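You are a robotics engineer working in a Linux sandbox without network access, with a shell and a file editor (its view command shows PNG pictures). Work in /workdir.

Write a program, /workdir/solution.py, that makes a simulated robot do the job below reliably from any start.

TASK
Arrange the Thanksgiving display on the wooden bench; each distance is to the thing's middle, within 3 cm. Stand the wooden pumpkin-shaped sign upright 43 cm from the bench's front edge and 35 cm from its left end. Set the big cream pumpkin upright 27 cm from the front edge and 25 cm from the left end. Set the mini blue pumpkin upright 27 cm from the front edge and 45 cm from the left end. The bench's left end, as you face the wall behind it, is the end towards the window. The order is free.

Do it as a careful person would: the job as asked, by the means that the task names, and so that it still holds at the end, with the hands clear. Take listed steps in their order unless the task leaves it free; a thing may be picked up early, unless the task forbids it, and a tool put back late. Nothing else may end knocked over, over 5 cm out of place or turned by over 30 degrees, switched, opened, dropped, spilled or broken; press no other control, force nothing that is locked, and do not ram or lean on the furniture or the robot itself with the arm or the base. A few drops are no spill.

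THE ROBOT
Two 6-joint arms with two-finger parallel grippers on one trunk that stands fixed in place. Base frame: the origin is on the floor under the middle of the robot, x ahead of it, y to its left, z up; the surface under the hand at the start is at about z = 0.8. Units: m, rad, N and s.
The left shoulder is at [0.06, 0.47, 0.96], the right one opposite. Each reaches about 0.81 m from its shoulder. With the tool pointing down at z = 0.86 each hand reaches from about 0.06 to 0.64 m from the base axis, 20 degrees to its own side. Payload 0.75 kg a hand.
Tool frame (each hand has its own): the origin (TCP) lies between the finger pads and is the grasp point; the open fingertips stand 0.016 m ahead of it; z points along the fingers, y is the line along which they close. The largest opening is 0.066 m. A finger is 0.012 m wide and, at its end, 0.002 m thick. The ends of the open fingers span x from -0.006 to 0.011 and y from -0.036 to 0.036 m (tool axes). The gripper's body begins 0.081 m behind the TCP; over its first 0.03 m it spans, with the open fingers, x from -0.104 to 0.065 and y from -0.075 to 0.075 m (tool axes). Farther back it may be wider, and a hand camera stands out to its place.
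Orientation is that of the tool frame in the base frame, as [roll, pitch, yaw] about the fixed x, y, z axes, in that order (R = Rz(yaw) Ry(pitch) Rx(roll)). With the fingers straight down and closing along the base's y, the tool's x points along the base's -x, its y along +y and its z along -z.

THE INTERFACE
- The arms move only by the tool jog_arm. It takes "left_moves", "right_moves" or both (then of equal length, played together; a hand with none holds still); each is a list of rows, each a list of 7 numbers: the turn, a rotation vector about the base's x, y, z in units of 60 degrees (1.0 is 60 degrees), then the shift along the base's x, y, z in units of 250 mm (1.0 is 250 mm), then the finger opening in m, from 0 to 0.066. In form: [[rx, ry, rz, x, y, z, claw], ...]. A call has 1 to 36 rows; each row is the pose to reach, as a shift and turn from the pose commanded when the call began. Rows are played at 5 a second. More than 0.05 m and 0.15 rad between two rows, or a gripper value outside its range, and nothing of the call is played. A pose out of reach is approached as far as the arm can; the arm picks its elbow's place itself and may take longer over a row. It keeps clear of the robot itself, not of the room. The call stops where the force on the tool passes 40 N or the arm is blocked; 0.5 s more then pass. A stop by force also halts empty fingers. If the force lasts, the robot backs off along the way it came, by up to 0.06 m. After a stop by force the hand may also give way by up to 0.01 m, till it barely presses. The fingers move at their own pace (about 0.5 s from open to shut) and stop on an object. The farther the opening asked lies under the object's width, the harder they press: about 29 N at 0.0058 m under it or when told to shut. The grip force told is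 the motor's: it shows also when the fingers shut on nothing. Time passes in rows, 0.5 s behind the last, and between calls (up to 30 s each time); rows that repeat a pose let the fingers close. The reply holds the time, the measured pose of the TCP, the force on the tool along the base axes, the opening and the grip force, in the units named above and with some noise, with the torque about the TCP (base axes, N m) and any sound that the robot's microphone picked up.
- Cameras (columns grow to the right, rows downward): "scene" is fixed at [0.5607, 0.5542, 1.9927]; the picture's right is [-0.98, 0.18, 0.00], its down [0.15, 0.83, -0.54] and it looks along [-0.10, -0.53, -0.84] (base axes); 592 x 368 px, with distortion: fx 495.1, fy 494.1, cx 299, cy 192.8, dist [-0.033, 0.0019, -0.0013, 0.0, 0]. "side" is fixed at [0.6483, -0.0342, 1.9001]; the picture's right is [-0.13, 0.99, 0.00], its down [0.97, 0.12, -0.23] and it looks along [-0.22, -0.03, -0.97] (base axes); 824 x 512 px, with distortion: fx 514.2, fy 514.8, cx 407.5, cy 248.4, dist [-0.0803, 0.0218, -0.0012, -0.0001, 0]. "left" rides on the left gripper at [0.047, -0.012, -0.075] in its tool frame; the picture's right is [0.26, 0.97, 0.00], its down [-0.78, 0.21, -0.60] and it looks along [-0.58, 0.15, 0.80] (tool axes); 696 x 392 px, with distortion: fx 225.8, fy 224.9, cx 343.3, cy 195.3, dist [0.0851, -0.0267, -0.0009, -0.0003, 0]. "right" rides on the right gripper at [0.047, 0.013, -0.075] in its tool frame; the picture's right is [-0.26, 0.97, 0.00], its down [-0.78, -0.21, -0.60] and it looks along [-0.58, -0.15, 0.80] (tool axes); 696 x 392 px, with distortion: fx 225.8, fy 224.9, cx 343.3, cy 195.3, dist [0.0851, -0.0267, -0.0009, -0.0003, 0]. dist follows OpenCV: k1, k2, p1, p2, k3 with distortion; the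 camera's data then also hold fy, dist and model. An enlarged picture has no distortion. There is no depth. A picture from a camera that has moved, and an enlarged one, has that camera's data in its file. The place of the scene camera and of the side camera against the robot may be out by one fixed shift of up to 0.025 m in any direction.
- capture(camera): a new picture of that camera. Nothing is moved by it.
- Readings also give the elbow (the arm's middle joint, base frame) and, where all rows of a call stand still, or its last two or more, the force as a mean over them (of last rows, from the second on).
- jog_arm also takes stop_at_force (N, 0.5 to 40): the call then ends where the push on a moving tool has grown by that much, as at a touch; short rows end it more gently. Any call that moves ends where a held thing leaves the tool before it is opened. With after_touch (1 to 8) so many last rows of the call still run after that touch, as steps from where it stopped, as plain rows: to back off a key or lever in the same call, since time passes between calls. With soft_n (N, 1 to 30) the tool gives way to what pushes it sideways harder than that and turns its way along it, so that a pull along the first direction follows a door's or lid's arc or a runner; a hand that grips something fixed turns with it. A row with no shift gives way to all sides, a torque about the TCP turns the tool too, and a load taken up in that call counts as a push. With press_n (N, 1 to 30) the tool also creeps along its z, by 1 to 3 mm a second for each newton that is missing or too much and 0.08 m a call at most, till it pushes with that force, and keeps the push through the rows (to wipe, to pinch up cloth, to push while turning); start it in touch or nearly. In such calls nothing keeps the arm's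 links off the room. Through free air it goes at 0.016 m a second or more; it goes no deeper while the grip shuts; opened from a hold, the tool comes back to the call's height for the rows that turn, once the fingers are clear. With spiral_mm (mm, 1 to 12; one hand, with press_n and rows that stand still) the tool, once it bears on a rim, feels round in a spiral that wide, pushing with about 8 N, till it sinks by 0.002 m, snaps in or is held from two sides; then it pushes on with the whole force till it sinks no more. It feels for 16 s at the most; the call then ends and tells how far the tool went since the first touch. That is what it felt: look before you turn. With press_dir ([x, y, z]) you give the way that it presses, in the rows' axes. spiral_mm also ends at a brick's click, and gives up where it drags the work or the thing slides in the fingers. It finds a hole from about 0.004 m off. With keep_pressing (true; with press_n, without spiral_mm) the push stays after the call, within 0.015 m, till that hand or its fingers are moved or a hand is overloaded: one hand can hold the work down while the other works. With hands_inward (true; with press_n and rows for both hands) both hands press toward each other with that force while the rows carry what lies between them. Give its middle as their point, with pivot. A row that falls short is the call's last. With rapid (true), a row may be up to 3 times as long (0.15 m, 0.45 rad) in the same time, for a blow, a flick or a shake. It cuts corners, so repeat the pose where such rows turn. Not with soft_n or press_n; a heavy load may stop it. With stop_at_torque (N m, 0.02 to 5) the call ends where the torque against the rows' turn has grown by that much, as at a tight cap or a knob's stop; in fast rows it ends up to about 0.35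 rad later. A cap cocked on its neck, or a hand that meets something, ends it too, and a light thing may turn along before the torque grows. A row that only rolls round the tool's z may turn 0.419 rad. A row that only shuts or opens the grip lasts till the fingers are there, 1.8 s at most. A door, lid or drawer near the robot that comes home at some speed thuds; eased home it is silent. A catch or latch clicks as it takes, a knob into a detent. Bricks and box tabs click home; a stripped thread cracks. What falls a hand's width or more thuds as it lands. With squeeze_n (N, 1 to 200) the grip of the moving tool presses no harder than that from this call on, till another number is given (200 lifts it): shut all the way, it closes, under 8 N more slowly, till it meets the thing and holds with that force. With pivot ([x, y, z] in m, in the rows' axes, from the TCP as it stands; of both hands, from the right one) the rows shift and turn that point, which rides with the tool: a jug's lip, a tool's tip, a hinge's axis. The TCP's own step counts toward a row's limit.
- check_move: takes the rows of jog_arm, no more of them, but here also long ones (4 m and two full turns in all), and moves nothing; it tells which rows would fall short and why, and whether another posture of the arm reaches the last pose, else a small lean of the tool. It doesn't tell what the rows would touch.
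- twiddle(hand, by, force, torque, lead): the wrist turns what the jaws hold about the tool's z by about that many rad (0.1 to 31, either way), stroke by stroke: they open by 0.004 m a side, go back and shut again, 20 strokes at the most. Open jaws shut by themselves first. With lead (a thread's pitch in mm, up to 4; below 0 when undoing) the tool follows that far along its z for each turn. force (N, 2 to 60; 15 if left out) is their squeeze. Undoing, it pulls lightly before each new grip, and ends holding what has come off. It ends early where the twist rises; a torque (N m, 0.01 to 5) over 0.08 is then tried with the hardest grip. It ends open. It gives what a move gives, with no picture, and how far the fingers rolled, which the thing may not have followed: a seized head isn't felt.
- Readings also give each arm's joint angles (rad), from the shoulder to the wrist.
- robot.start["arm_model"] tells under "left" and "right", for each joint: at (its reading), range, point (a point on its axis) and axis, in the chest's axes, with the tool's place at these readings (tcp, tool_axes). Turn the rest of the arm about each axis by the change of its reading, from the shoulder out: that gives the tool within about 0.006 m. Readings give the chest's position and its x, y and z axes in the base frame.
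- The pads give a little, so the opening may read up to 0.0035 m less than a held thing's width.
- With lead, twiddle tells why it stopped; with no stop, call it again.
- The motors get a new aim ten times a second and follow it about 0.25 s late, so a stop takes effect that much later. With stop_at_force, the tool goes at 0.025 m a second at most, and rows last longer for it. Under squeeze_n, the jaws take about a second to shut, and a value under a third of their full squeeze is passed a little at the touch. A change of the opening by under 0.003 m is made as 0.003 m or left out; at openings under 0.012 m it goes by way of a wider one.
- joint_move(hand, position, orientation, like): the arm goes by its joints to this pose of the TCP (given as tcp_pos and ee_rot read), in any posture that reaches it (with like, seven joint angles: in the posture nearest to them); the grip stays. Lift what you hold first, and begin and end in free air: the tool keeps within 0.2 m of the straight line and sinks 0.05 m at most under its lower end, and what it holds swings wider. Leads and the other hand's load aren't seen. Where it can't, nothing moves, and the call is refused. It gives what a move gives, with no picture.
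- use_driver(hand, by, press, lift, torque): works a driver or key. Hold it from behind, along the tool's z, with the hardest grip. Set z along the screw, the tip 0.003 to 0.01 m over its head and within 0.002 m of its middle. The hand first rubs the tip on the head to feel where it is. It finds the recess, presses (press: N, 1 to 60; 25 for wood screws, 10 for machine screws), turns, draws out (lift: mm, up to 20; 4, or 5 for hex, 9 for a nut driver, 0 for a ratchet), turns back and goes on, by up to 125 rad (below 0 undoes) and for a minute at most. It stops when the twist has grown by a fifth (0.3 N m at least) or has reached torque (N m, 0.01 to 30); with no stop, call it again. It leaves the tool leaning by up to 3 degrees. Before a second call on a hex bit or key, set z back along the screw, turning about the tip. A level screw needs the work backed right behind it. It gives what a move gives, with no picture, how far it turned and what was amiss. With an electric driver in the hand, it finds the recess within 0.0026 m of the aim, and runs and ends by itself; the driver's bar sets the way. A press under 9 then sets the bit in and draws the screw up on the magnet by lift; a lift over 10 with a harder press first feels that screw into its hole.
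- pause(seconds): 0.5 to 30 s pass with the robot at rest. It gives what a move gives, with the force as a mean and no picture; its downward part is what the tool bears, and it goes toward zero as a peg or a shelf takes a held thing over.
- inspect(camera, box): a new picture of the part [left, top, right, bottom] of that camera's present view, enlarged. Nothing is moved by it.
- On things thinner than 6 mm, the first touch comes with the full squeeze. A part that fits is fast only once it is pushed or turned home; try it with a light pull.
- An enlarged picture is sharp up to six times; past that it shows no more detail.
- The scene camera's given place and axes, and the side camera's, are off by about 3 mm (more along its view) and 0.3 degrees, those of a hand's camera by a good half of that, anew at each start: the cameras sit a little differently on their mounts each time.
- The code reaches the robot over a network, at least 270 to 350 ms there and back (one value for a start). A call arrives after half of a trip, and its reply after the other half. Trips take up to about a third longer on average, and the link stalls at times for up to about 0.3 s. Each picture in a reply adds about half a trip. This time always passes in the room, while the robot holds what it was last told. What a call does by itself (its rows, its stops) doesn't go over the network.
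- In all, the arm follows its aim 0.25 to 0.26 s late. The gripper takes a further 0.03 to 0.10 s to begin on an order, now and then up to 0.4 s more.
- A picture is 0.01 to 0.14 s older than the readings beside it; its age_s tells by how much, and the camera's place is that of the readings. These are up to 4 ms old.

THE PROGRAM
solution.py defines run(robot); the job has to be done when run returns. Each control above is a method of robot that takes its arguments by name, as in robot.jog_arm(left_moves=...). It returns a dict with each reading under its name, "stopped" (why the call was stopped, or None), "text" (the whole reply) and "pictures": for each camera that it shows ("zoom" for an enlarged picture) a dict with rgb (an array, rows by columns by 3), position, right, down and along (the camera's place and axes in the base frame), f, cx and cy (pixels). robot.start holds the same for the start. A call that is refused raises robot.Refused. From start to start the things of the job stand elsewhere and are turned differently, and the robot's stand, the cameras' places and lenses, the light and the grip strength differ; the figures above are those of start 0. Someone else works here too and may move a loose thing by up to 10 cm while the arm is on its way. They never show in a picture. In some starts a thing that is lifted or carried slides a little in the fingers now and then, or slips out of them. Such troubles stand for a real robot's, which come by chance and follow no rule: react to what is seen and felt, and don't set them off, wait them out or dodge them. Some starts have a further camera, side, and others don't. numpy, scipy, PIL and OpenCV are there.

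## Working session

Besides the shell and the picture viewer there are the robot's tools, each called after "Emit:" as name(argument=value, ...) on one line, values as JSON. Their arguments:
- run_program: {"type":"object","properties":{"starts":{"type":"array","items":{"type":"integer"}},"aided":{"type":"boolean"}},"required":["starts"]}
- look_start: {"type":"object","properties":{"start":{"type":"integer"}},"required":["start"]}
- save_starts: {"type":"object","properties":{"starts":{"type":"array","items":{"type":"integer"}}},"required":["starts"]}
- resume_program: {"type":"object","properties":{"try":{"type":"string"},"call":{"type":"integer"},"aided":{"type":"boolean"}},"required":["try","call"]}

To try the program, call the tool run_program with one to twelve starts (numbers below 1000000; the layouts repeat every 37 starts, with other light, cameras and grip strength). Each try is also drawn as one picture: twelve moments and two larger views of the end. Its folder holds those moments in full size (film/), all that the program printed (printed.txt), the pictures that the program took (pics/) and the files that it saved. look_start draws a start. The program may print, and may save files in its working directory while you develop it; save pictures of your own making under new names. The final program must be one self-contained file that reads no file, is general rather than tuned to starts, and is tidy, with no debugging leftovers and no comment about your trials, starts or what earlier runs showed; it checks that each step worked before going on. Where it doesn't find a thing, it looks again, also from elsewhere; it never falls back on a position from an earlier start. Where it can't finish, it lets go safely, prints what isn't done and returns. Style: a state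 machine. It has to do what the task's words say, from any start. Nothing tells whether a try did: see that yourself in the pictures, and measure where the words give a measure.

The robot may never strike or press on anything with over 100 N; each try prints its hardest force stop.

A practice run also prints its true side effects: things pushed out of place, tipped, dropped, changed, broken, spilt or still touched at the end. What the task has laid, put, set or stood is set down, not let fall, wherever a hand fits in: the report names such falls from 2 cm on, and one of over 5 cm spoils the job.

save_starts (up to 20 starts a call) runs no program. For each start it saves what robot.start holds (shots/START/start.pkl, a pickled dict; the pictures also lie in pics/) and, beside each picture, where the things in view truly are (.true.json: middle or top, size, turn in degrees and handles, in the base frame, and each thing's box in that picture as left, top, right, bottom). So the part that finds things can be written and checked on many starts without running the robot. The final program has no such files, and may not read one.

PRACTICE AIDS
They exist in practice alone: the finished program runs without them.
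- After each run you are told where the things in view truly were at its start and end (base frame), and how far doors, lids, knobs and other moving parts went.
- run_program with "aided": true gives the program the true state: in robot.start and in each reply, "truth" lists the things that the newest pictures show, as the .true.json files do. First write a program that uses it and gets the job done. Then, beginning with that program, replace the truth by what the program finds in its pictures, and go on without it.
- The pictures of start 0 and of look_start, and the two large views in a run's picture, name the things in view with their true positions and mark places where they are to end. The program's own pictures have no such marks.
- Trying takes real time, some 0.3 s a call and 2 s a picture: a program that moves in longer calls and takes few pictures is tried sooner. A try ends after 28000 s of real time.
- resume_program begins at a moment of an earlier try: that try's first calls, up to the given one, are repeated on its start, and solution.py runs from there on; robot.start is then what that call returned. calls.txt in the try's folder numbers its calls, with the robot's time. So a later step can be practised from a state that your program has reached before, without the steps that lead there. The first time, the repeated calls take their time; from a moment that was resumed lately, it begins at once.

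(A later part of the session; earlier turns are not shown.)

```bash
cd /workdir; cat src/d3_eyes.py
```

```text
# -------------------------------------------------------------------------------- eyes

class Eyes:
    """Keeps the poses of the bench and the things up to date, in the frame of the fixed cameras."""

    def __init__(self, link, arms, things):
        self.link, self.arms, self.things = link, arms, things
        pictures = link.reading["pictures"]
        self.mounts = {name: Unknown(camera_pose(pictures[name]), 0.012, 0.3)
                       for name in ("scene", "side") if name in pictures}
        self.wood = {}  # the bench's colour in each camera
        self.views = {}  # the latest view of each fixed camera
        self.bench = None
        for camera in self.mounts:
            self.fixed_view(camera, pictures[camera])
        for arm in arms:
            self.hand_view(arm)

    def developed(self, camera, view):
        if camera not in self.wood:
            self.wood[camera] = view.wood_colour()
        view.develop(self.wood[camera])
        return view

    def fixed_view(self, camera, picture):
        mount = self.mounts[camera]
        view = View(picture, mount.shared_with(camera_pose(picture), mount.pivot))
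        for arm in self.arms:
            view.hide_arm(arm)
        return self.developed(camera, view)

    def fixed_views(self):
        self.views = {camera: self.fixed_view(camera, self.link.picture(camera)) for camera in self.mounts}
        return list(self.views.values())

    def enlarged_views(self, thing):
        middle, views = thing.pose.outer(thing.shape.middle[None]), []
        for camera, view in self.views.items():
            centre, half = view.project(middle), thing.shape.extent * view.scale(middle)
            box = np.vstack([centre - half, centre + half]).clip(0, view.size)
            picture = view.shows(centre).all() and self.link.enlargement(camera, box.ravel())
            if picture:
                views.append(self.fixed_view(camera, picture))
        return views

    def hand_view(self, arm, hand=None):
        """A view from the hand, whose true pose is the given unknown or else near its reading."""
        picture = self.link.picture(arm.side)
        hand = hand or Unknown(arm.tool, 0.012, 3)
        camera = arm.tool.inverse() @ camera_pose(picture)
        view = View(picture, hand.shared_with(hand.prior @ camera, hand.pivot))
        view.hide_fingers(camera, arm.opening)
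        return self.developed(arm.side, view)

    def blockers(self, thing):
        return [(other.shape.distance, other.pose) for other in self.things
                if other is not thing and other.pose is not None]

    def survey(self, hand_views):
        """Fits cameras, bench and things to each other; true if both edges were found."""
        views = self.fixed_views() + hand_views
        sightings = {edge: [edge.sight(view) for view in views] for edge in (FRONT_EDGE, LEFT_EDGE)}
        if not all(any(found) for found in sightings.values()):
            return False
        front, left = (next(filter(None, found))[0].body.pose for found in sightings.values())
        bodies = dict.fromkeys(sightings, Unknown.standing(Pose.standing(front.place[0], left.place[1], 0.0), turn=3))
        for thing in self.things:
            found = [outlines for outlines in (sight([view], thing) for view in views) if outlines]
            if found:
                pose = max(found, key=support)[0].body.pose
                sightings[thing.shape] = [outlines for outlines in found if agree(outlines[0].body.pose, pose, 0.08)]
                bodies[thing.shape] = Unknown.standing(pose, turn=thing.shape.shows_heading * 30)
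        unknowns = list(dict.fromkeys([*bodies.values(), *(view.mount for view in views)]))
        adjust([replace(outline, body=bodies[shape]) for shape, found in sightings.items()
                for outlines in found for outline in outlines], unknowns)
        for reach in (0.006, 0.003):
            outlines = [outline for shape, body in bodies.items() for outline in trace(views, shape, body, reach)]
            adjust(outlines, unknowns)
        self.bench = bodies[FRONT_EDGE].pose
        return True

    def look(self):
        """Finds the things with the fixed cameras; true if one is not where it was."""
        self.fixed_views()
        return self.locate(self.things)

    def locate(self, things):
        """Finds these things in the latest fixed views; true if one is not where it was."""
        moved = False
        for thing in things:
            outlines = sight(self.views.values(), thing, self.blockers(thing))
            thing.seen = bool(outlines)
            if outlines:
                moved |= thing.pose is None or not agree(outlines[0].body.pose, thing.pose, 0.015)
                thing.pose = outlines[0].body.pose
        return moved

    def look_from(self, arm):
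        """Looks with a hand's camera for the things that the fixed cameras miss."""
        view = self.hand_view(arm)
        known = [(edge.sight(view), self.bench) for edge in (FRONT_EDGE, LEFT_EDGE)]
        known += [(sight([view], thing), thing.pose) for thing in self.things if thing.seen]
        adjust([replace(outline, body=Unknown(pose, 0, 0)) for outlines, pose in known for outline in outlines or []
                if abs(wrap(outline.body.pose.yaw - pose.yaw)) < 0.5], [view.mount])
        for thing in self.things:
            outlines = not thing.seen and sight([view], thing, self.blockers(thing))
            if outlines:
                thing.seen = True
                if thing.pose is None or not agree(outlines[0].body.pose, thing.pose, TOLERANCE):
                    thing.pose = outlines[0].body.pose

    def curl(self, thing, views):
        """The heading of a pumpkin's stem, going by these views and the earlier ones."""
        thing.curl_votes += [curl_scores(view, thing.shape, thing.pose, self.blockers(thing)) for view in views]
        return ALL_ROUND[np.argmax(sum(thing.curl_votes))]

    def study(self, thing):
        """Finds which way the stem points, in enlarged pictures."""
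        shape, pose = thing.shape, thing.pose
        views = self.enlarged_views(thing) if shape.by_stem else []
        if shape.curled:
            thing.pose = Pose.standing(pose.place[0], pose.place[1], self.curl(thing, views))
        elif views:
            mark, highest = pose.outer(shape.mark[None])[0], 0.3
            for turn, doubt in ((0, 0), (np.pi, 0.04)):
                body = Unknown.standing(marked_at(shape, mark, pose.yaw + turn))
                score = support(fit(views, shape, body, self.blockers(thing))) - doubt
                score += np.mean([shape.ornament(view, body.pose) for view in views])
                if score > highest:
                    thing.pose, highest = body.pose, score


class Guide:
    """Follows one thing from the hand's way in until it is let go.

    A hand truly lies a centimetre or two and some degrees from where it reads. That error
    is measured against the thing, and taken out of every pose that the arm is sent to.
    """

    def __init__(self, eyes, arm, thing, grip):
        self.eyes, self.arm, self.thing, self.shape = eyes, arm, thing, thing.shape
        self.grip = self.taken = grip  # the tool's pose in the thing's axes: now, and as it took hold
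        self.shift, self.twist = np.zeros(3), np.eye(3)  # the error, in base axes and in tool axes
        self.locked = False
        self.view = None  # the hand's latest view of the standing thing

    @property
    def tool(self):
        return Pose(self.arm.tool.place + self.shift, self.arm.tool.axes @ self.twist)

    @tool.setter
    def tool(self, true):
        self.shift, self.twist = true.place - self.arm.tool.place, self.arm.tool.axes.T @ true.axes

    @property
    def load(self):
        return self.tool @ self.grip.inverse()

    @property
    def height(self):
        """Of the load's lowest point above the bench."""
        return self.load.outer(self.shape.skin)[:, 2].min() - TOP

    def aim(self, pose):
        """What the arm must read for the hand to have its grip on the thing at this pose."""
        tool = pose @ self.grip
        return Pose(tool.place - self.shift, tool.axes @ self.twist.T)

    def likely_shifts(self, view):
        """Shifts of the hand, across its camera's view, that put the thing's mark on a patch of its colour."""
        expected = self.thing.pose.outer(self.shape.mark[None])[0]
        around = expected + grid(*[np.arange(-0.06, 0.06, 0.002)] * 2) @ view.camera.axes[:, :2].T
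        shifts = [expected - mark for mark in blobs(view, self.shape, around, 2)]
        return [shift for shift in shifts if np.linalg.norm(shift) < 0.05]

    def look_ahead(self):
        """Measures the hand against the standing thing; false if that is not where it should be."""
        hand = Unknown(self.tool, 0.004, 1.5) if self.locked else Unknown(self.tool, 0.012, 3)
        view = self.view = self.eyes.hand_view(self.arm, hand)
        shifts = [np.zeros(3)] + ([] if self.locked else self.likely_shifts(view))
        depths = np.outer([0, -0.01, 0.01], view.camera.axes[:, 2])
        fits = []
        for start in (shift + depth for shift in shifts for depth in depths):
            hand.error[:] = np.r_[start, 0, 0, 0]
            body = Unknown(self.thing.pose, 0, [0, 0, self.shape.heading_doubt])
            outlines = fit([view], self.shape, body, mounts=[hand], reaches=(0.012, 0.007, 0.004, 0.003, 0.002))
            mark = body.pose.outer(self.shape.mark[None])
            coloured = self.locked or view.blob_scores(self.shape.colour, mark, self.shape.mark_radius)[0] > 0.25
            fits.append((coloured * support(outlines) - 0.004 * hand.surprise, hand.error.copy(), body.pose))
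        score, hand.error[:], pose = max(fits, key=merit)
        self.locked = score > 0.2
        if self.locked:
            self.tool, self.thing.pose = hand.pose, pose
        return self.locked

    def curls_otherwise(self):
        """True if the hand's view shows that the grip was planned for a stem that points elsewhere."""
        return self.shape.curled and abs(wrap(self.eyes.curl(self.thing, [self.view]) - self.thing.pose.yaw)) > 0.4

    def look_at_load(self):
        """Measures the held thing in the fingers and over the bench; false if it has slid or is lost."""
        lean = 2 if self.shape.shows_heading else 0.5
        view = self.eyes.hand_view(self.arm, Unknown(self.tool, 0, 0))
        unslid, fits = self.tool @ self.taken.inverse(), []
        for drop in (0, 0.007, 0.014):
            body = Unknown(unslid.shifted(-drop * UP), 0.003 + drop / 3, lean, self.tool.place)
            outlines = fit([view], self.shape, body, reaches=(0.01 + drop / 2, 0.01, 0.006, 0.004, 0.002))
            fits.append((support(outlines) - 0.04 * (drop > 0), body.pose))
        score, pose = max(fits, key=merit)
        if score > 0.2:
            self.grip = pose.inverse() @ self.tool
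        views = self.eyes.fixed_views()
        body = Unknown(self.load, [0.004, 0.004, 0.003 if len(views) > 1 else 0.001], lean, self.tool.place)
        if support(fit(views, self.shape, body, self.eyes.blockers(self.thing), reaches=(0.008, 0.005, 0.003))) > 0.4:
            self.tool = body.pose @ self.grip
        self.thing.pose = self.load
        return score > 0.2 and np.linalg.norm(self.grip.place - self.taken.place) < 0.01

    def find_load(self):
        """Searches widely, with all cameras at once, for a load that has slid and may lean on the bench."""
        hand = Unknown(self.tool, 0.003, 1)
        views = [self.eyes.hand_view(self.arm, hand), *self.eyes.fixed_views()]
        unslid, fits = self.tool @ self.taken.inverse(), []
        swings = [-0.1, 0, 0.1] if self.shape.shows_heading else [0]
        for drop, deeper, swing in grid([0, 0.016], [-0.012, 0, 0.016], swings):
            body = Unknown(unslid, 0.012, 5 if self.shape.shows_heading else 1, self.tool.place)
            body.error[:] = np.r_[-drop * UP - deeper * self.tool.axes[:, 2] * [1, 1, 0], swing * unslid.axes[:, 0]]
            hand.error[:] = 0
            outlines = fit(views, self.shape, body, self.eyes.blockers(self.thing), [hand],
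                           reaches=(0.015, 0.01, 0.006, 0.004, 0.003))
            doubt = 0.005 * (body.surprise + hand.surprise) + ramp(body.pose.tilt, 0.17, 0.4)
            fits.append((support(outlines) - doubt, hand.pose, body.pose))
        score, tool, pose = max(fits, key=merit)
        if score > 0.3:
            self.tool, self.grip = tool, pose.inverse() @ tool
        self.thing.pose, self.taken = self.load, self.grip
```

```bash
cd /workdir; cat src/f_job.py
```

```text
# ----------------------------------------------------------------------- state machine

class Job:
    """Each state does one step, checks it, and returns the next state."""
    GOOD_ENOUGH = 0.014  # a thing measured farther than this from its place is moved again
    LIFT = 0.014  # things are carried so low that a slip does no harm
    LEAN = np.radians(2.5)
    MAX_TRIES = 12
    # Places (x, y) with azimuth and pitch from which the left hand's camera overlooks the bench.
    LOOKOUTS = [((0.24, 0.2), -15, 90), ((0.33, 0.16), -75, 90), ((0.32, 0.13), -15, 90), ((0.36, 0.15), -25, 72),
                ((0.46, 0.26), -15, 85)]

    def __init__(self, robot):
        self.link = Link(robot)
        self.arms = [Arm(self.link, side) for side in ("left", "right")]
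        self.things = [Thing(name, SHAPES[name]) for name in PLACES]
        self.eyes = Eyes(self.link, self.arms, self.things)
        self.plan = self.guide = None
        self.legs = 0  # legs of the route that may still be tried
        self.opening = OPEN  # of the fingers, as they took hold

    def run(self):
        state = self.survey
        while state:
            state = state()

    # Steps that several states share.

    def holding(self):
        low, high = self.plan.thing.shape.grips.held
        return low < self.plan.arm.opening < high

    def lookouts(self, arm):
        """Brings the hand to one lookout after the other."""
        arm.grip(OPEN, 0.4)
        for (x, y), azimuth, pitch in self.LOOKOUTS:
            place = np.array([x, y * arm.outward, CLEAR_HEIGHT + 0.02])
            if arm.swing(Pose.pointing(place, azimuth * arm.outward, pitch)):
                yield

    def load_secure(self):
        return abs(self.plan.arm.opening - self.opening) < 0.0025 and self.guide.look_at_load()

    def touches_down(self):
        self.guide.look_at_load()
        return self.guide.height < 0.003

    def steer(self, pose, within):
        """Brings the held thing upright to the pose, going by the cameras; false if the hold is lost."""
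        for _ in range(4):
            now = self.guide.load
            if np.linalg.norm(now.place - pose.place) < within and now.tilt < self.LEAN:
                break
            self.plan.arm.line(self.guide.aim(pose), 0.04)
            if not self.load_secure():
                return False
        return True

    # The states.

    def survey(self):
        """Finds the bench's edges, and from them where each thing belongs."""
        self.arms[1].swing(self.arms[1].rest)
        views = []
        for arm in self.arms:
            views += [self.eyes.hand_view(arm) for _ in self.lookouts(arm)]
            arm.swing(arm.rest)
            if self.eyes.survey(views):
                break
        if self.eyes.bench is None:
            return self.finish
        for thing in self.things:
            from_front, from_left = PLACES[thing.name]
            thing.goal = self.eyes.bench.outer(np.array([[from_front, -from_left, 0.0]]))[0]
        return self.inspect

    def inspect(self):
        """Measures all things with both hands out of the way."""
        self.eyes.look()
        return self.choose if all(thing.seen for thing in self.things) else self.search

    def search(self):
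        """Looks with the hands' cameras for what the fixed ones do not show."""
        for arm in self.arms:
            if not all(thing.seen for thing in self.things):
                for _ in self.lookouts(arm):
                    self.eyes.look_from(arm)
                    if all(thing.seen for thing in self.things):
                        break
                arm.swing(arm.rest)
        fallen = self.plan and not self.plan.thing.seen  # then it may lie anywhere in the way
        return self.finish if fallen else self.choose

    def choose(self):
        """Plans the next move; if the things block each other, one is moved aside."""
        due = [thing for thing in self.things
               if thing.seen and thing.miss > self.GOOD_ENOUGH and len(thing.plans) < self.MAX_TRIES]
        for aside in (False, True):
            for thing in due:
                if not (aside and thing.miss < TOLERANCE):
                    self.eyes.study(thing)
                    self.plan = Planner(self.arms, self.eyes.bench, thing, self.things).plan(aside)
                    if self.plan:
                        thing.plans.append(self.plan)
                        return self.approach
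        return self.finish

    def approach(self):
        """Comes down in front of the grip, and turns back if anything was moved meanwhile."""
        arm, thing = self.plan.arm, self.plan.thing
        near = (thing.pose @ self.plan.grip).backed(STAND_OFF)
        arm.grip(thing.shape.grips.wide, 0.4)
        if not arm.swing(arm.above(near)) or self.eyes.look():
            return self.park
        return self.align if arm.line(near, 0.1) and not self.eyes.look() else self.rise

    def align(self):
        """Closes in on the grip under the hand camera's guidance."""
        arm, thing = self.plan.arm, self.plan.thing
        guide = self.guide = Guide(self.eyes, arm, thing, self.plan.grip)
        if not guide.look_ahead() or guide.curls_otherwise():
            return self.rise
        for back in (0.05, 0.025):
            if not arm.line(guide.aim(thing.pose).backed(back), 0.06) or not guide.look_ahead():
                return self.withdraw
        return self.take if arm.settle(guide.aim(thing.pose), 0.04) else self.withdraw

    def take(self):
        arm, thing, guide = self.plan.arm, self.plan.thing, self.guide
        if not guide.look_ahead():
            return self.withdraw
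        if np.linalg.norm(guide.aim(thing.pose).place - arm.tool.place) > 0.003:
            arm.settle(guide.aim(thing.pose), 0.03)
        guide.grip = guide.taken = thing.pose.inverse() @ guide.tool
        thing.curl_votes.clear()
        arm.grip(thing.shape.grips.tight, 1.2)
        self.opening = arm.opening
        return self.lift if self.holding() else self.release

    def lift(self):
        arm = self.plan.arm
        arm.load = self.plan.thing.shape.mass
        arm.line(arm.tool.shifted(self.LIFT * UP), 0.03)
        self.legs = self.plan.run[-1] // self.plan.thing.shape.leg + 6
        return self.carry if self.load_secure() else self.level

    def carry(self):
        """Follows the next leg of the route, as long as the load is secure and its neighbours stay put."""
        plan, guide = self.plan, self.guide
        others = [thing for thing in self.things if thing is not plan.thing]
        route = plan.route.shifted(self.LIFT * UP)
        here = np.argmin(travel(route, guide.load))
        self.legs -= 1
        if self.legs < 0 or not self.steer(route[here], 0.008) or self.eyes.locate(others):
            return self.level
        left = plan.run[-1] - plan.run[here]
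        if left > 0.005:
            legs = np.ceil(left / guide.shape.leg)
            leg = route[here:np.searchsorted(plan.run, plan.run[here] + left / legs) + 1]
            arrived = plan.arm.join(guide.aim(leg), 0.05) and legs == 1
            if not self.load_secure():
                return self.level
            if not arrived:
                return self.carry
        plan.done = self.steer(route[-1].shifted(-0.004 * UP), 0.006)
        return self.set_down if plan.done else self.level

    def level(self):
        """After a carry was cut short, brings the load upright over its foot, or it would topple when let go."""
        for _ in range(5):
            if not self.holding():
                return self.get_clear
            self.guide.find_load()
            load = self.guide.load
            if load.tilt < self.LEAN:
                break
            height = np.clip(self.guide.height, 0.002, self.LIFT)
            self.plan.arm.line(self.guide.aim(load.upright().shifted(height * UP)), 0.03)
        return self.set_down

    def set_down(self):
        """Lowers the load until the hand falls short of its aim, which shows that the bench bears it."""
        arm = self.plan.arm
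        reach, short = arm.reach(arm.tool), 0.0
        most = 0.1 * reach ** 2  # the arm gives this much when it presses with some 15 N
        arm.sink(arm.friction[1] * reach)
        for _ in range(14):
            if not self.holding():
                return self.get_clear
            if short > most or short > 0.005 and self.touches_down():
                break
            lag = arm.sink(0.006)
            short = lag + short * (lag > 0.003)
        arm.sink(-short)
        arm.load = 0.0
        return self.release

    def get_clear(self):
        """The load has left the fingers but may lean on one: they ease it upright, and rise before they open."""
        arm, guide = self.plan.arm, self.guide
        arm.load, arm.sag = 0.0, min(arm.sag, arm.SAG)
        for _ in range(3):
            guide.find_load()
            if guide.load.tilt < self.LEAN:
                break
            arm.line(arm.tool.shifted((guide.aim(guide.load.upright()).place - arm.tool.place) * [1, 1, 0]), 0.02)
        arm.grip(min(arm.opening + 0.012, OPEN))
        arm.retreat(arm.tool.shifted(0.03 * UP), 0.03)
        return self.release

    def release(self):
        thing = self.plan.thing
        thing.pose = self.guide.load.upright()
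        self.plan.arm.grip(thing.shape.grips.wide, 1.6)
        return self.withdraw

    def withdraw(self):
        arm = self.plan.arm
        return self.rise if arm.retreat(arm.tool.backed(STAND_OFF).shifted(0.01 * UP), 0.06) else self.stuck

    def rise(self):
        arm = self.plan.arm
        return self.park if arm.retreat(arm.above(arm.tool), 0.12) else self.stuck

    def park(self):
        self.plan.arm.swing(self.plan.arm.rest)
        return self.inspect

    def stuck(self):
        """The open hand cannot get away; forcing it would only knock things over."""
        print(f"Not done: the {self.plan.arm.side} hand is blocked near the {self.plan.thing.name}.")
        return self.finish

    def finish(self):
        """Tells what is not done."""
        if self.eyes.bench is None:
            print("Not done: the bench's edges were not found, so nothing was moved.")
            return
        for thing in self.things:
            if not thing.seen:
                print(f"Not done: the {thing.name} was not found standing upright.")
            elif thing.miss > TOLERANCE:
                print(f"Not done: the {thing.name} stands {100 * thing.miss:.0f} cm from its place.")


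def run(robot):
    Job(robot).run()
```

```bash
cd /workdir; cat src/d1_view.py src/d2_sight.py
```

```text
# ---------------------------------------------------------------------------- pictures

TRUST = 0.1  # neighbouring outline points err alike, so each counts for only this much


class Unknown:
    """A pose that may be off by a shift (m) and by a turn (degrees) about a pivot."""

    def __init__(self, pose, shift, turn, pivot=None):
        self.prior = Pose(pose.place, Rotation.from_matrix(pose.axes).as_matrix())  # without rounding errors
        self.pivot = pose.place if pivot is None else pivot
        self.sigma = np.r_[np.ones(3) * shift, np.ones(3) * np.radians(turn)] + 1e-7
        self.error = np.zeros(6)

    @staticmethod
    def standing(pose, shift=0.1, turn=30):
        return Unknown(pose, [shift, shift, 0], [0, 0, turn])

    def shared_with(self, pose, pivot):
        """Another pose that is off by the very same error."""
        twin = Unknown(pose, 0, 0, pivot)
        twin.sigma, twin.error = self.sigma, self.error
        return twin

    @property
    def surprise(self):
        return ((self.error / self.sigma) ** 2).sum()

    @property
    def pose(self):
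        turn = turned(self.error[3:])
        return Pose(self.pivot + self.error[:3] + turn @ (self.prior.place - self.pivot), turn @ self.prior.axes)


def camera_pose(picture):
    axes = np.array([picture["right"], picture["down"], picture["along"]]).T
    return Pose(np.array(picture["position"]), axes)


class View:
    """A picture, the uncertain pose of its camera, and what hides parts of it."""

    def __init__(self, picture, mount):
        self.mount = mount
        self.focal = np.array([picture["f"], picture.get("fy", picture["f"])])
        self.centre = np.array([picture["cx"], picture["cy"]])
        self.distortion = np.array(picture.get("dist", np.zeros(5)))
        red, green, blue = cv2.split(np.log(cv2.GaussianBlur(picture["rgb"].astype(np.float32), (0, 0), 0.8) + 4))
        self.colour = np.dstack([red - green, green - blue, (red + green + blue) / 3])
        self.size = np.array(red.shape[::-1])
        self.free = np.ones(red.shape, np.uint8)
        self.channels = {}

    @property
    def camera(self):
        return self.mount.pose

    def pixels(self, local):
        """Projects points that are given in the camera's axes."""
        flat = local[..., :2] / np.maximum(local[..., 2:], 1e-3)
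        k1, k2, p1, p2, _ = self.distortion
        square = np.minimum((flat ** 2).sum(-1, keepdims=True), 3.2)
        bent = flat * (1 + k1 * square + k2 * square ** 2 + 2 * flat.clip(-2, 2) @ [[p2], [p1]]) + square * [p2, p1]
        return (self.centre + self.focal * bent).clip(-9000, 9000)

    def project(self, points):
        return self.pixels(self.camera.inner(points))

    def scale(self, points):
        """Pixels for each metre at these points."""
        return self.focal[0] / np.maximum(self.camera.inner(points)[..., 2], 0.02)

    def sample(self, image, pixels):
        flat = pixels.reshape(-1, pixels.shape[-2], 2).astype(np.float32)
        return cv2.remap(image, flat, None, cv2.INTER_LINEAR).reshape(pixels.shape[:-1] + image.shape[2:])

    def shows(self, pixels):
        return (self.sample(self.free, pixels) > 0) & ((pixels > 1) & (pixels < self.size - 2)).all(-1)

    def hide_arm(self, arm):
        centres, radii = arm.balls(arm.tool, arm.opening)
        upper = np.linspace(centres[-1], arm.shoulder, 8)
        centres, radii = np.vstack([centres, upper]), np.r_[radii, [0.04] * 8]
        for pixel, radius in zip(self.project(centres), (radii + 0.015) * self.scale(centres)):
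            cv2.circle(self.free, tuple(int(p) for p in pixel), int(radius), 0, -1)

    def hide_fingers(self, camera, opening):
        """Hides the fingers from the camera that has this pose in the tool's axes."""
        sections = [(0.016, -0.006, 0.009, 0.004), (-0.02, -0.012, 0.014, 0.02), (-0.045, -0.018, 0.024, 0.035),
                    (-0.064, -0.02, 0.026, 0.04)]
        for side in (-1, 1):
            corners = np.array([(x, side * (opening / 2 + y), z) for z, low, high, thick in sections
                                for x in (low, high) for y in (-0.0005, thick)])
            edges = np.linspace(corners[:, None], corners[None], 8).reshape(-1, 3)
            cv2.fillConvexPoly(self.free, cv2.convexHull(self.pixels(camera.inner(edges)).astype(np.int32)), 0)
        self.free = cv2.erode(self.free, np.ones((5, 5), np.uint8))

    def wood_colour(self):
        """The bench's colour in this camera, which all other colours are judged against."""
        pixels = self.project(grid(np.arange(0.24, 0.8, 0.01), np.arange(-1.0, 0.3, 0.01), [TOP]))
        return np.median(self.sample(self.colour, pixels)[self.shows(pixels)], axis=0)

    def develop(self, wood):
        red, green, light = cv2.split((self.colour - wood).astype(np.float32))
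        yellow = green - red
        pale = ramp(-red, 0.05, 0.12) * ramp(red, -0.42, -0.34)
        stroke = cv2.getStructuringElement(cv2.MORPH_ELLIPSE, (int(self.focal[0] / 80) | 1,) * 2)
        plain = cv2.morphologyEx(light, cv2.MORPH_OPEN, stroke)  # without the sign's white lettering
        self.channels = {
            "blue": ramp(-red, 0.33, 0.45) * ramp(yellow, 0.02, 0.1),
            "cream": ramp(yellow, 0.04, 0.1) * pale * ramp(light, -0.7, -0.3),
            "twine": ramp(yellow, 0.08, 0.18) * ramp(red, -0.22, -0.12) * ramp(light, -1.6, -1.1),
            "stalk": ramp(yellow, 0.01, 0.04) * ramp(-light, -0.35, -0.08),
            "wood": ramp(red, -0.26, -0.08) * ramp(light, -1.1, -0.45),
            "blue edge": -2 * red,
            "cream edge": 2 * (yellow - red) + 0.7 * light,
            "twine edge": 2 * (yellow + green),
            "dark edge": -1.5 * plain,
            "any edge": 2 * plain,
        }

    def blob_scores(self, channel, centres, radius):
        """How well a ball of that colour and size fits at each of the centres."""
        pixels, size = self.project(centres), radius * self.scale(centres)
        sums = cv2.integral(np.dstack([self.channels[channel] * self.free, self.free]).astype(np.float64))

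        def boxed(half):
            x0, y0 = np.round(pixels - half[:, None]).clip(0, self.size).astype(int).T
            x1, y1 = np.round(pixels + half[:, None] + 1).clip(0, self.size).astype(int).T
            return (sums[y1, x1] - sums[y0, x1] - sums[y1, x0] + sums[y0, x0]).T

        core, middle, wide = boxed(0.75 * size), boxed(1.15 * size), boxed(1.7 * size)
        ring = wide - middle
        return core[0] / np.maximum(core[1], 0.4 * (1.5 * size) ** 2) - ring[0] / np.maximum(ring[1], size ** 2)


@dataclass
class Outline:
    """Points of a body's outline, each with the plane through the camera in which it was seen."""
    view: View
    body: Unknown
    points: np.ndarray  # in the body's axes
    planes: np.ndarray  # normals, in the camera's axes
    weights: np.ndarray  # 1 for a clear edge, 0 for none

    def errors(self):
        """Each point's distance from its plane, and the noise to be expected in it."""
        local = self.view.camera.inner(self.body.pose.outer(self.points))
        return (local * self.planes).sum(-1), np.hypot(0.0008, 0.5 * local[:, 2] / self.view.focal[0])

    def support(self):
        errors, noise = self.errors()
        return self.weights / (1 + (errors / (2.5 * noise)) ** 2)


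def contour(view, pose, cloud, count):
    """Points spread along the outline of a convex point set, with outward picture directions."""
    local = view.camera.inner(pose.outer(cloud))
    cloud, local = cloud[local[:, 2] > 0.02], local[local[:, 2] > 0.02]
    if len(cloud) < 8:
        return np.zeros((0, 3)), np.zeros((0, 2))
    flat = local[:, :2] / local[:, 2:]
    order = cv2.convexHull((1000 * flat).astype(np.float32), returnPoints=False)[:, 0]
    order = np.r_[order, order[0]]
    steps = np.diff(flat[order], axis=0)
    run = np.r_[0, np.cumsum(np.linalg.norm(steps, axis=1) * local[order[1:], 2])]
    where = np.interp((np.arange(count) + 0.5) / count * run[-1], run, np.arange(len(run)))
    edge, share = where.astype(int), (where % 1)[:, None]
    return (1 - share) * cloud[order[edge]] + share * cloud[order[edge + 1]], unit(steps[edge, ::-1] * [1, -1])


def flanks(view, pose, nodes, count):
    """Points on both flanks of a bent tube, with outward picture directions."""
    chain = respaced(nodes, 0.3, count)
    sight = unit(chain[:, :3] - pose.inner(view.camera.place))
    across = unit(np.cross(np.gradient(chain[:, :3], axis=0), sight))
    points = np.vstack([chain[:, :3] + side * chain[:, 3:] * across for side in (-1, 1)])
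    centres = view.project(pose.outer(np.tile(chain[:, :3], (2, 1))))
    return points, unit(view.project(pose.outer(points)) - centres)


def unhidden(view, points, blockers, margin):
    """Which points have a free line of sight past the blockers, given as (distance function, pose)."""
    rays = unit(view.camera.place - points)
    along = np.minimum(np.arange(0.012, 0.34, 0.016), np.linalg.norm(view.camera.place - points, axis=1)[:, None])
    samples = points[:, None] + along[..., None] * rays[:, None]
    free = np.ones(len(points), bool)
    for distance, pose in blockers:
        free &= distance(pose.inner(samples)).min(-1) > margin
    return free


def find_edges(view, body, points, outward, channel, reach):
    """Searches across the outline, up to `reach` metres, for the step in the channel."""
    local = view.camera.inner(body.pose.outer(points))
    pixels, scale = view.pixels(local), view.focal[0] / np.maximum(local[:, 2], 0.02)
    pace = np.maximum(0.75, reach * scale / 8)[:, None]
    along = np.linspace(-12, 12, 25) * pace
    spots = pixels[:, None] + along[..., None] * outward[:, None]
    values, shown = view.sample(view.channels[channel], spots), view.shows(spots)
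    steps = (values[:, :-4] + values[:, 1:-3] - values[:, 3:-1] - values[:, 4:]) / 2
    steps = (np.abs(steps) if channel == "any edge" else steps) * (shown[:, :-4] & shown[:, 4:])
    nearness = np.exp(-0.5 * (along[:, 2:-2] / np.maximum(1.5, reach * scale)[:, None]) ** 2)
    best = np.argmax((np.minimum(steps, 1) + 0.1 * steps)[:, 1:-1] * nearness[:, 1:-1], axis=1) + 1
    before, peak, after = (steps[np.arange(len(best)), best + k] for k in (-1, 0, 1))
    offset = best - 10 + np.clip((after - before) / np.maximum(2 * (2 * peak - before - after), 1e-6), -1, 1)
    flat = local[:, :2] / local[:, 2:] + offset[:, None] * pace * outward / view.focal
    planes = unit(np.c_[outward, -(flat * outward).sum(-1)])
    seen = shown[:, 9:16].all(1) & (local[:, 2] > 0.02)
    return Outline(view, body, points[seen], planes[seen], ramp(peak, 0.12, 0.5)[seen])


def adjust(outlines, unknowns):
    """Moves the unknown poses until the outlines fit their pictures, discounting stray points."""
    slots = {id(unknown.error): slice(6 * i, 6 * i + 6) for i, unknown in enumerate(unknowns)}
    sigma = np.concatenate([unknown.sigma for unknown in unknowns])
    for slack in (30, 8, 4, 2.5, 2.5):
        matrix = np.diag(sigma ** -2.0)
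        pull = -matrix @ np.concatenate([unknown.error for unknown in unknowns])
        for outline in outlines:
            errors, noise = outline.errors()
            points = outline.body.pose.outer(outline.points)
            normals = outline.planes @ outline.view.camera.axes.T
            slopes = np.zeros((len(points), len(sigma)))
            for unknown, sign in ((outline.body, 1), (outline.view.mount, -1)):
                if id(unknown.error) in slots:
                    levers = points - unknown.pivot - unknown.error[:3]
                    slopes[:, slots[id(unknown.error)]] = sign * np.c_[normals, np.cross(levers, normals)]
            weights = TRUST * outline.weights / (noise ** 2 + (errors / slack) ** 2)
            matrix += slopes.T @ (weights[:, None] * slopes)
            pull -= slopes.T @ (weights * errors)
        step = sigma * np.linalg.solve(sigma[:, None] * matrix * sigma, sigma * pull)
        for unknown in unknowns:
            unknown.error += step[slots[id(unknown.error)]]


# --------------------------------------------------------------------- fitting outlines

WORK_AREA = grid(np.arange(0.16, 0.8, 0.004), np.arange(-0.72, 0.5, 0.004), [TOP])
ALL_ROUND = np.radians(np.arange(0, 360, 5))
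CONVINCING = 0.38  # the least score of a fit that is believed
merit = itemgetter(0)


def trace(views, shape, body, reach, blockers=()):
    """The shape's outlines near where the body's pose puts them."""
    outlines = []
    for view in views:
        for points, outward, channel in shape.contours(view, body.pose, reach):
            free = unhidden(view, body.pose.outer(points), blockers, 0.003)
            if free.any():
                outlines.append(find_edges(view, body, points[free], outward[free], channel, reach))
    return outlines


def support(outlines):
    """The share of the visible outline that lies on edges, lowered if little of it is visible."""
    shares = np.concatenate([outline.support() for outline in outlines] + [[]])
    return shares.sum() / (len(shares) + 12)


def fit(views, shape, body, blockers=(), mounts=(), reaches=(0.012, 0.006, 0.003)):
    """Draws the body, and the mounts if any, onto the edges in the views; returns the outlines."""
    for reach in reaches:
        outlines = trace(views, shape, body, reach, blockers)
        adjust(outlines, [body, *mounts])
    return outlines


def marked_at(shape, mark, yaw):
    pose = Pose.standing(mark[0], mark[1], yaw)
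    return pose.shifted(-pose.axes @ (shape.mark * [1, 1, 0]))


def agree(first, second, distance):
    return np.linalg.norm(first.place - second.place) < distance and abs(wrap(first.yaw - second.yaw)) < 0.5


def curl_scores(view, shape, pose, blockers):
    """For each heading all round, what length of a pumpkin's stem then lies on a stripe of its colour."""
    chain = respaced(shape.stem, 0.6, 16)
    points = Pose.standing(pose.place[0], pose.place[1], ALL_ROUND).outer(chain[:, :3])
    pixels, scale = view.project(points), view.scale(points)[..., None]
    run = np.gradient(pixels, axis=1) / scale
    free = unhidden(view, points.reshape(-1, 3), [(shape.body_distance, pose), *blockers], 0)
    lengths = np.linalg.norm(run, axis=-1) * free.reshape(len(points), -1) * view.shows(pixels)
    across = unit(run)[..., ::-1] * [1, -1] * (chain[:, 3:] + 0.003)
    shifts = grid(*[np.linspace(-0.004, 0.004, 9)] * 2)[:, None]
    left, middle, right = (view.sample(view.channels["stalk"], pixels + scale * (shifts[:, None] + k * across))
                           for k in (-1, 0, 1))
    stripes = ((middle - 0.4 * (left + right) - 0.4) * lengths).sum(-1)
    return (stripes - 0.6 * np.linalg.norm(shifts, axis=-1)).max(0)


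def blobs(view, shape, centres, count):
    """The likeliest of these places for the shape's mark, going by colour and size."""
    scores = view.blob_scores(shape.colour, centres, shape.mark_radius)
    found = []
    while len(found) < count and scores.max() > 0.2:
        found.append(centres[np.argmax(scores)])
        scores[np.linalg.norm(centres - found[-1], axis=1) < 2 * shape.mark_radius] = 0
    return found


def colouring(views, shape, pose):
    """How well the shape's mark shows its colour in the view that shows it best."""
    mark = pose.outer(shape.mark[None])
    return max(0, *(view.blob_scores(shape.colour, mark, shape.mark_radius)[0] for view in views))


def sight(views, thing, blockers=()):
    """The standing pose that the views bear out best, with its outlines; None if none convinces."""
    shape = thing.shape

    def tried(guess, leeway=0.1, reaches=(0.012, 0.006, 0.003), bonus=0.0):
        body = Unknown.standing(guess, leeway, shape.shows_heading * 500 * leeway)
        outlines = fit(views, shape, body, blockers, reaches=reaches)
        return support(outlines) + 0.2 * colouring(views, shape, body.pose) + bonus, body.pose, outlines

    fits = [] if thing.pose is None else [tried(thing.pose, leeway=0.005, bonus=0.06)]
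    if not fits or merit(fits[0]) < 0.6:
        marks = [mark for view in views for mark in blobs(view, shape, WORK_AREA + shape.mark * UP, 4)]
        marks = [a for i, a in enumerate(marks) if all(np.linalg.norm(a - b) > 0.012 for b in marks[:i])]
        rough = [tried(marked_at(shape, mark, yaw), reaches=(0.02, 0.01))
                 for mark in marks for yaw in shape.headings(thing.pose)]
        fits += [tried(pose) for _, pose, _ in sorted(rough, key=merit)[-4:]]
    score, pose, outlines = max(fits, key=merit, default=(0, None, None))
    return outlines if score > CONVINCING and colouring(views, shape, pose) >= shape.least_colouring else None


class Edge:
    """One edge of the bench top, which runs from the front left corner."""

    def __init__(self, along, inward, length, lowest, highest):
        self.inward = np.array(inward)
        self.points = np.linspace(0.02, length, 80)[:, None] * along
        self.offsets = np.arange(lowest, highest, 0.004)

    def contours(self, view, pose, reach):
        """Nothing where the camera is outside the edge, as it then also sees the bench's side."""
        if pose.inner(view.camera.place) @ (self.inward + 0.05 * UP) < 0:
            return []
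        outside, inside = (view.project(pose.outer(self.points + k * self.inward)) for k in (-0.002, 0.002))
        run = unit(np.gradient(inside, axis=0))[:, ::-1] * [1, -1]
        return [(self.points, run * np.sign(((outside - inside) * run).sum(-1, keepdims=True)), "wood")]

    def sight(self, view):
        """Sweeps the edge across the picture for the step from wood to grey; returns its outlines."""
        offset, yaw = grid(self.offsets, np.radians(np.arange(-8, 9))).T
        across = np.abs(self.inward)
        places = np.array([0.2, 0.3, TOP]) * (1 - across) + offset[:, None] * across
        poses = Pose.standing(places[:, 0], places[:, 1], yaw)
        inside, outside = (view.project(poses.outer(self.points + k * self.inward)) for k in (0.008, -0.008))
        steps = view.sample(view.channels["wood"], inside) - view.sample(view.channels["wood"], outside)
        scores = (steps * view.shows(inside) * view.shows(outside)).sum(1)
        if scores.max() < 8:
            return []
        outlines = fit([view], self, Unknown.standing(poses[np.argmax(scores)]))
        return outlines if support(outlines) > 0.3 else []


FRONT_EDGE = Edge((0, -1, 0), (1.0, 0, 0), 1.0, 0.05, 0.35)
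LEFT_EDGE = Edge((1, 0, 0), (0, -1.0, 0), 0.8, 0.15, 0.7)
```

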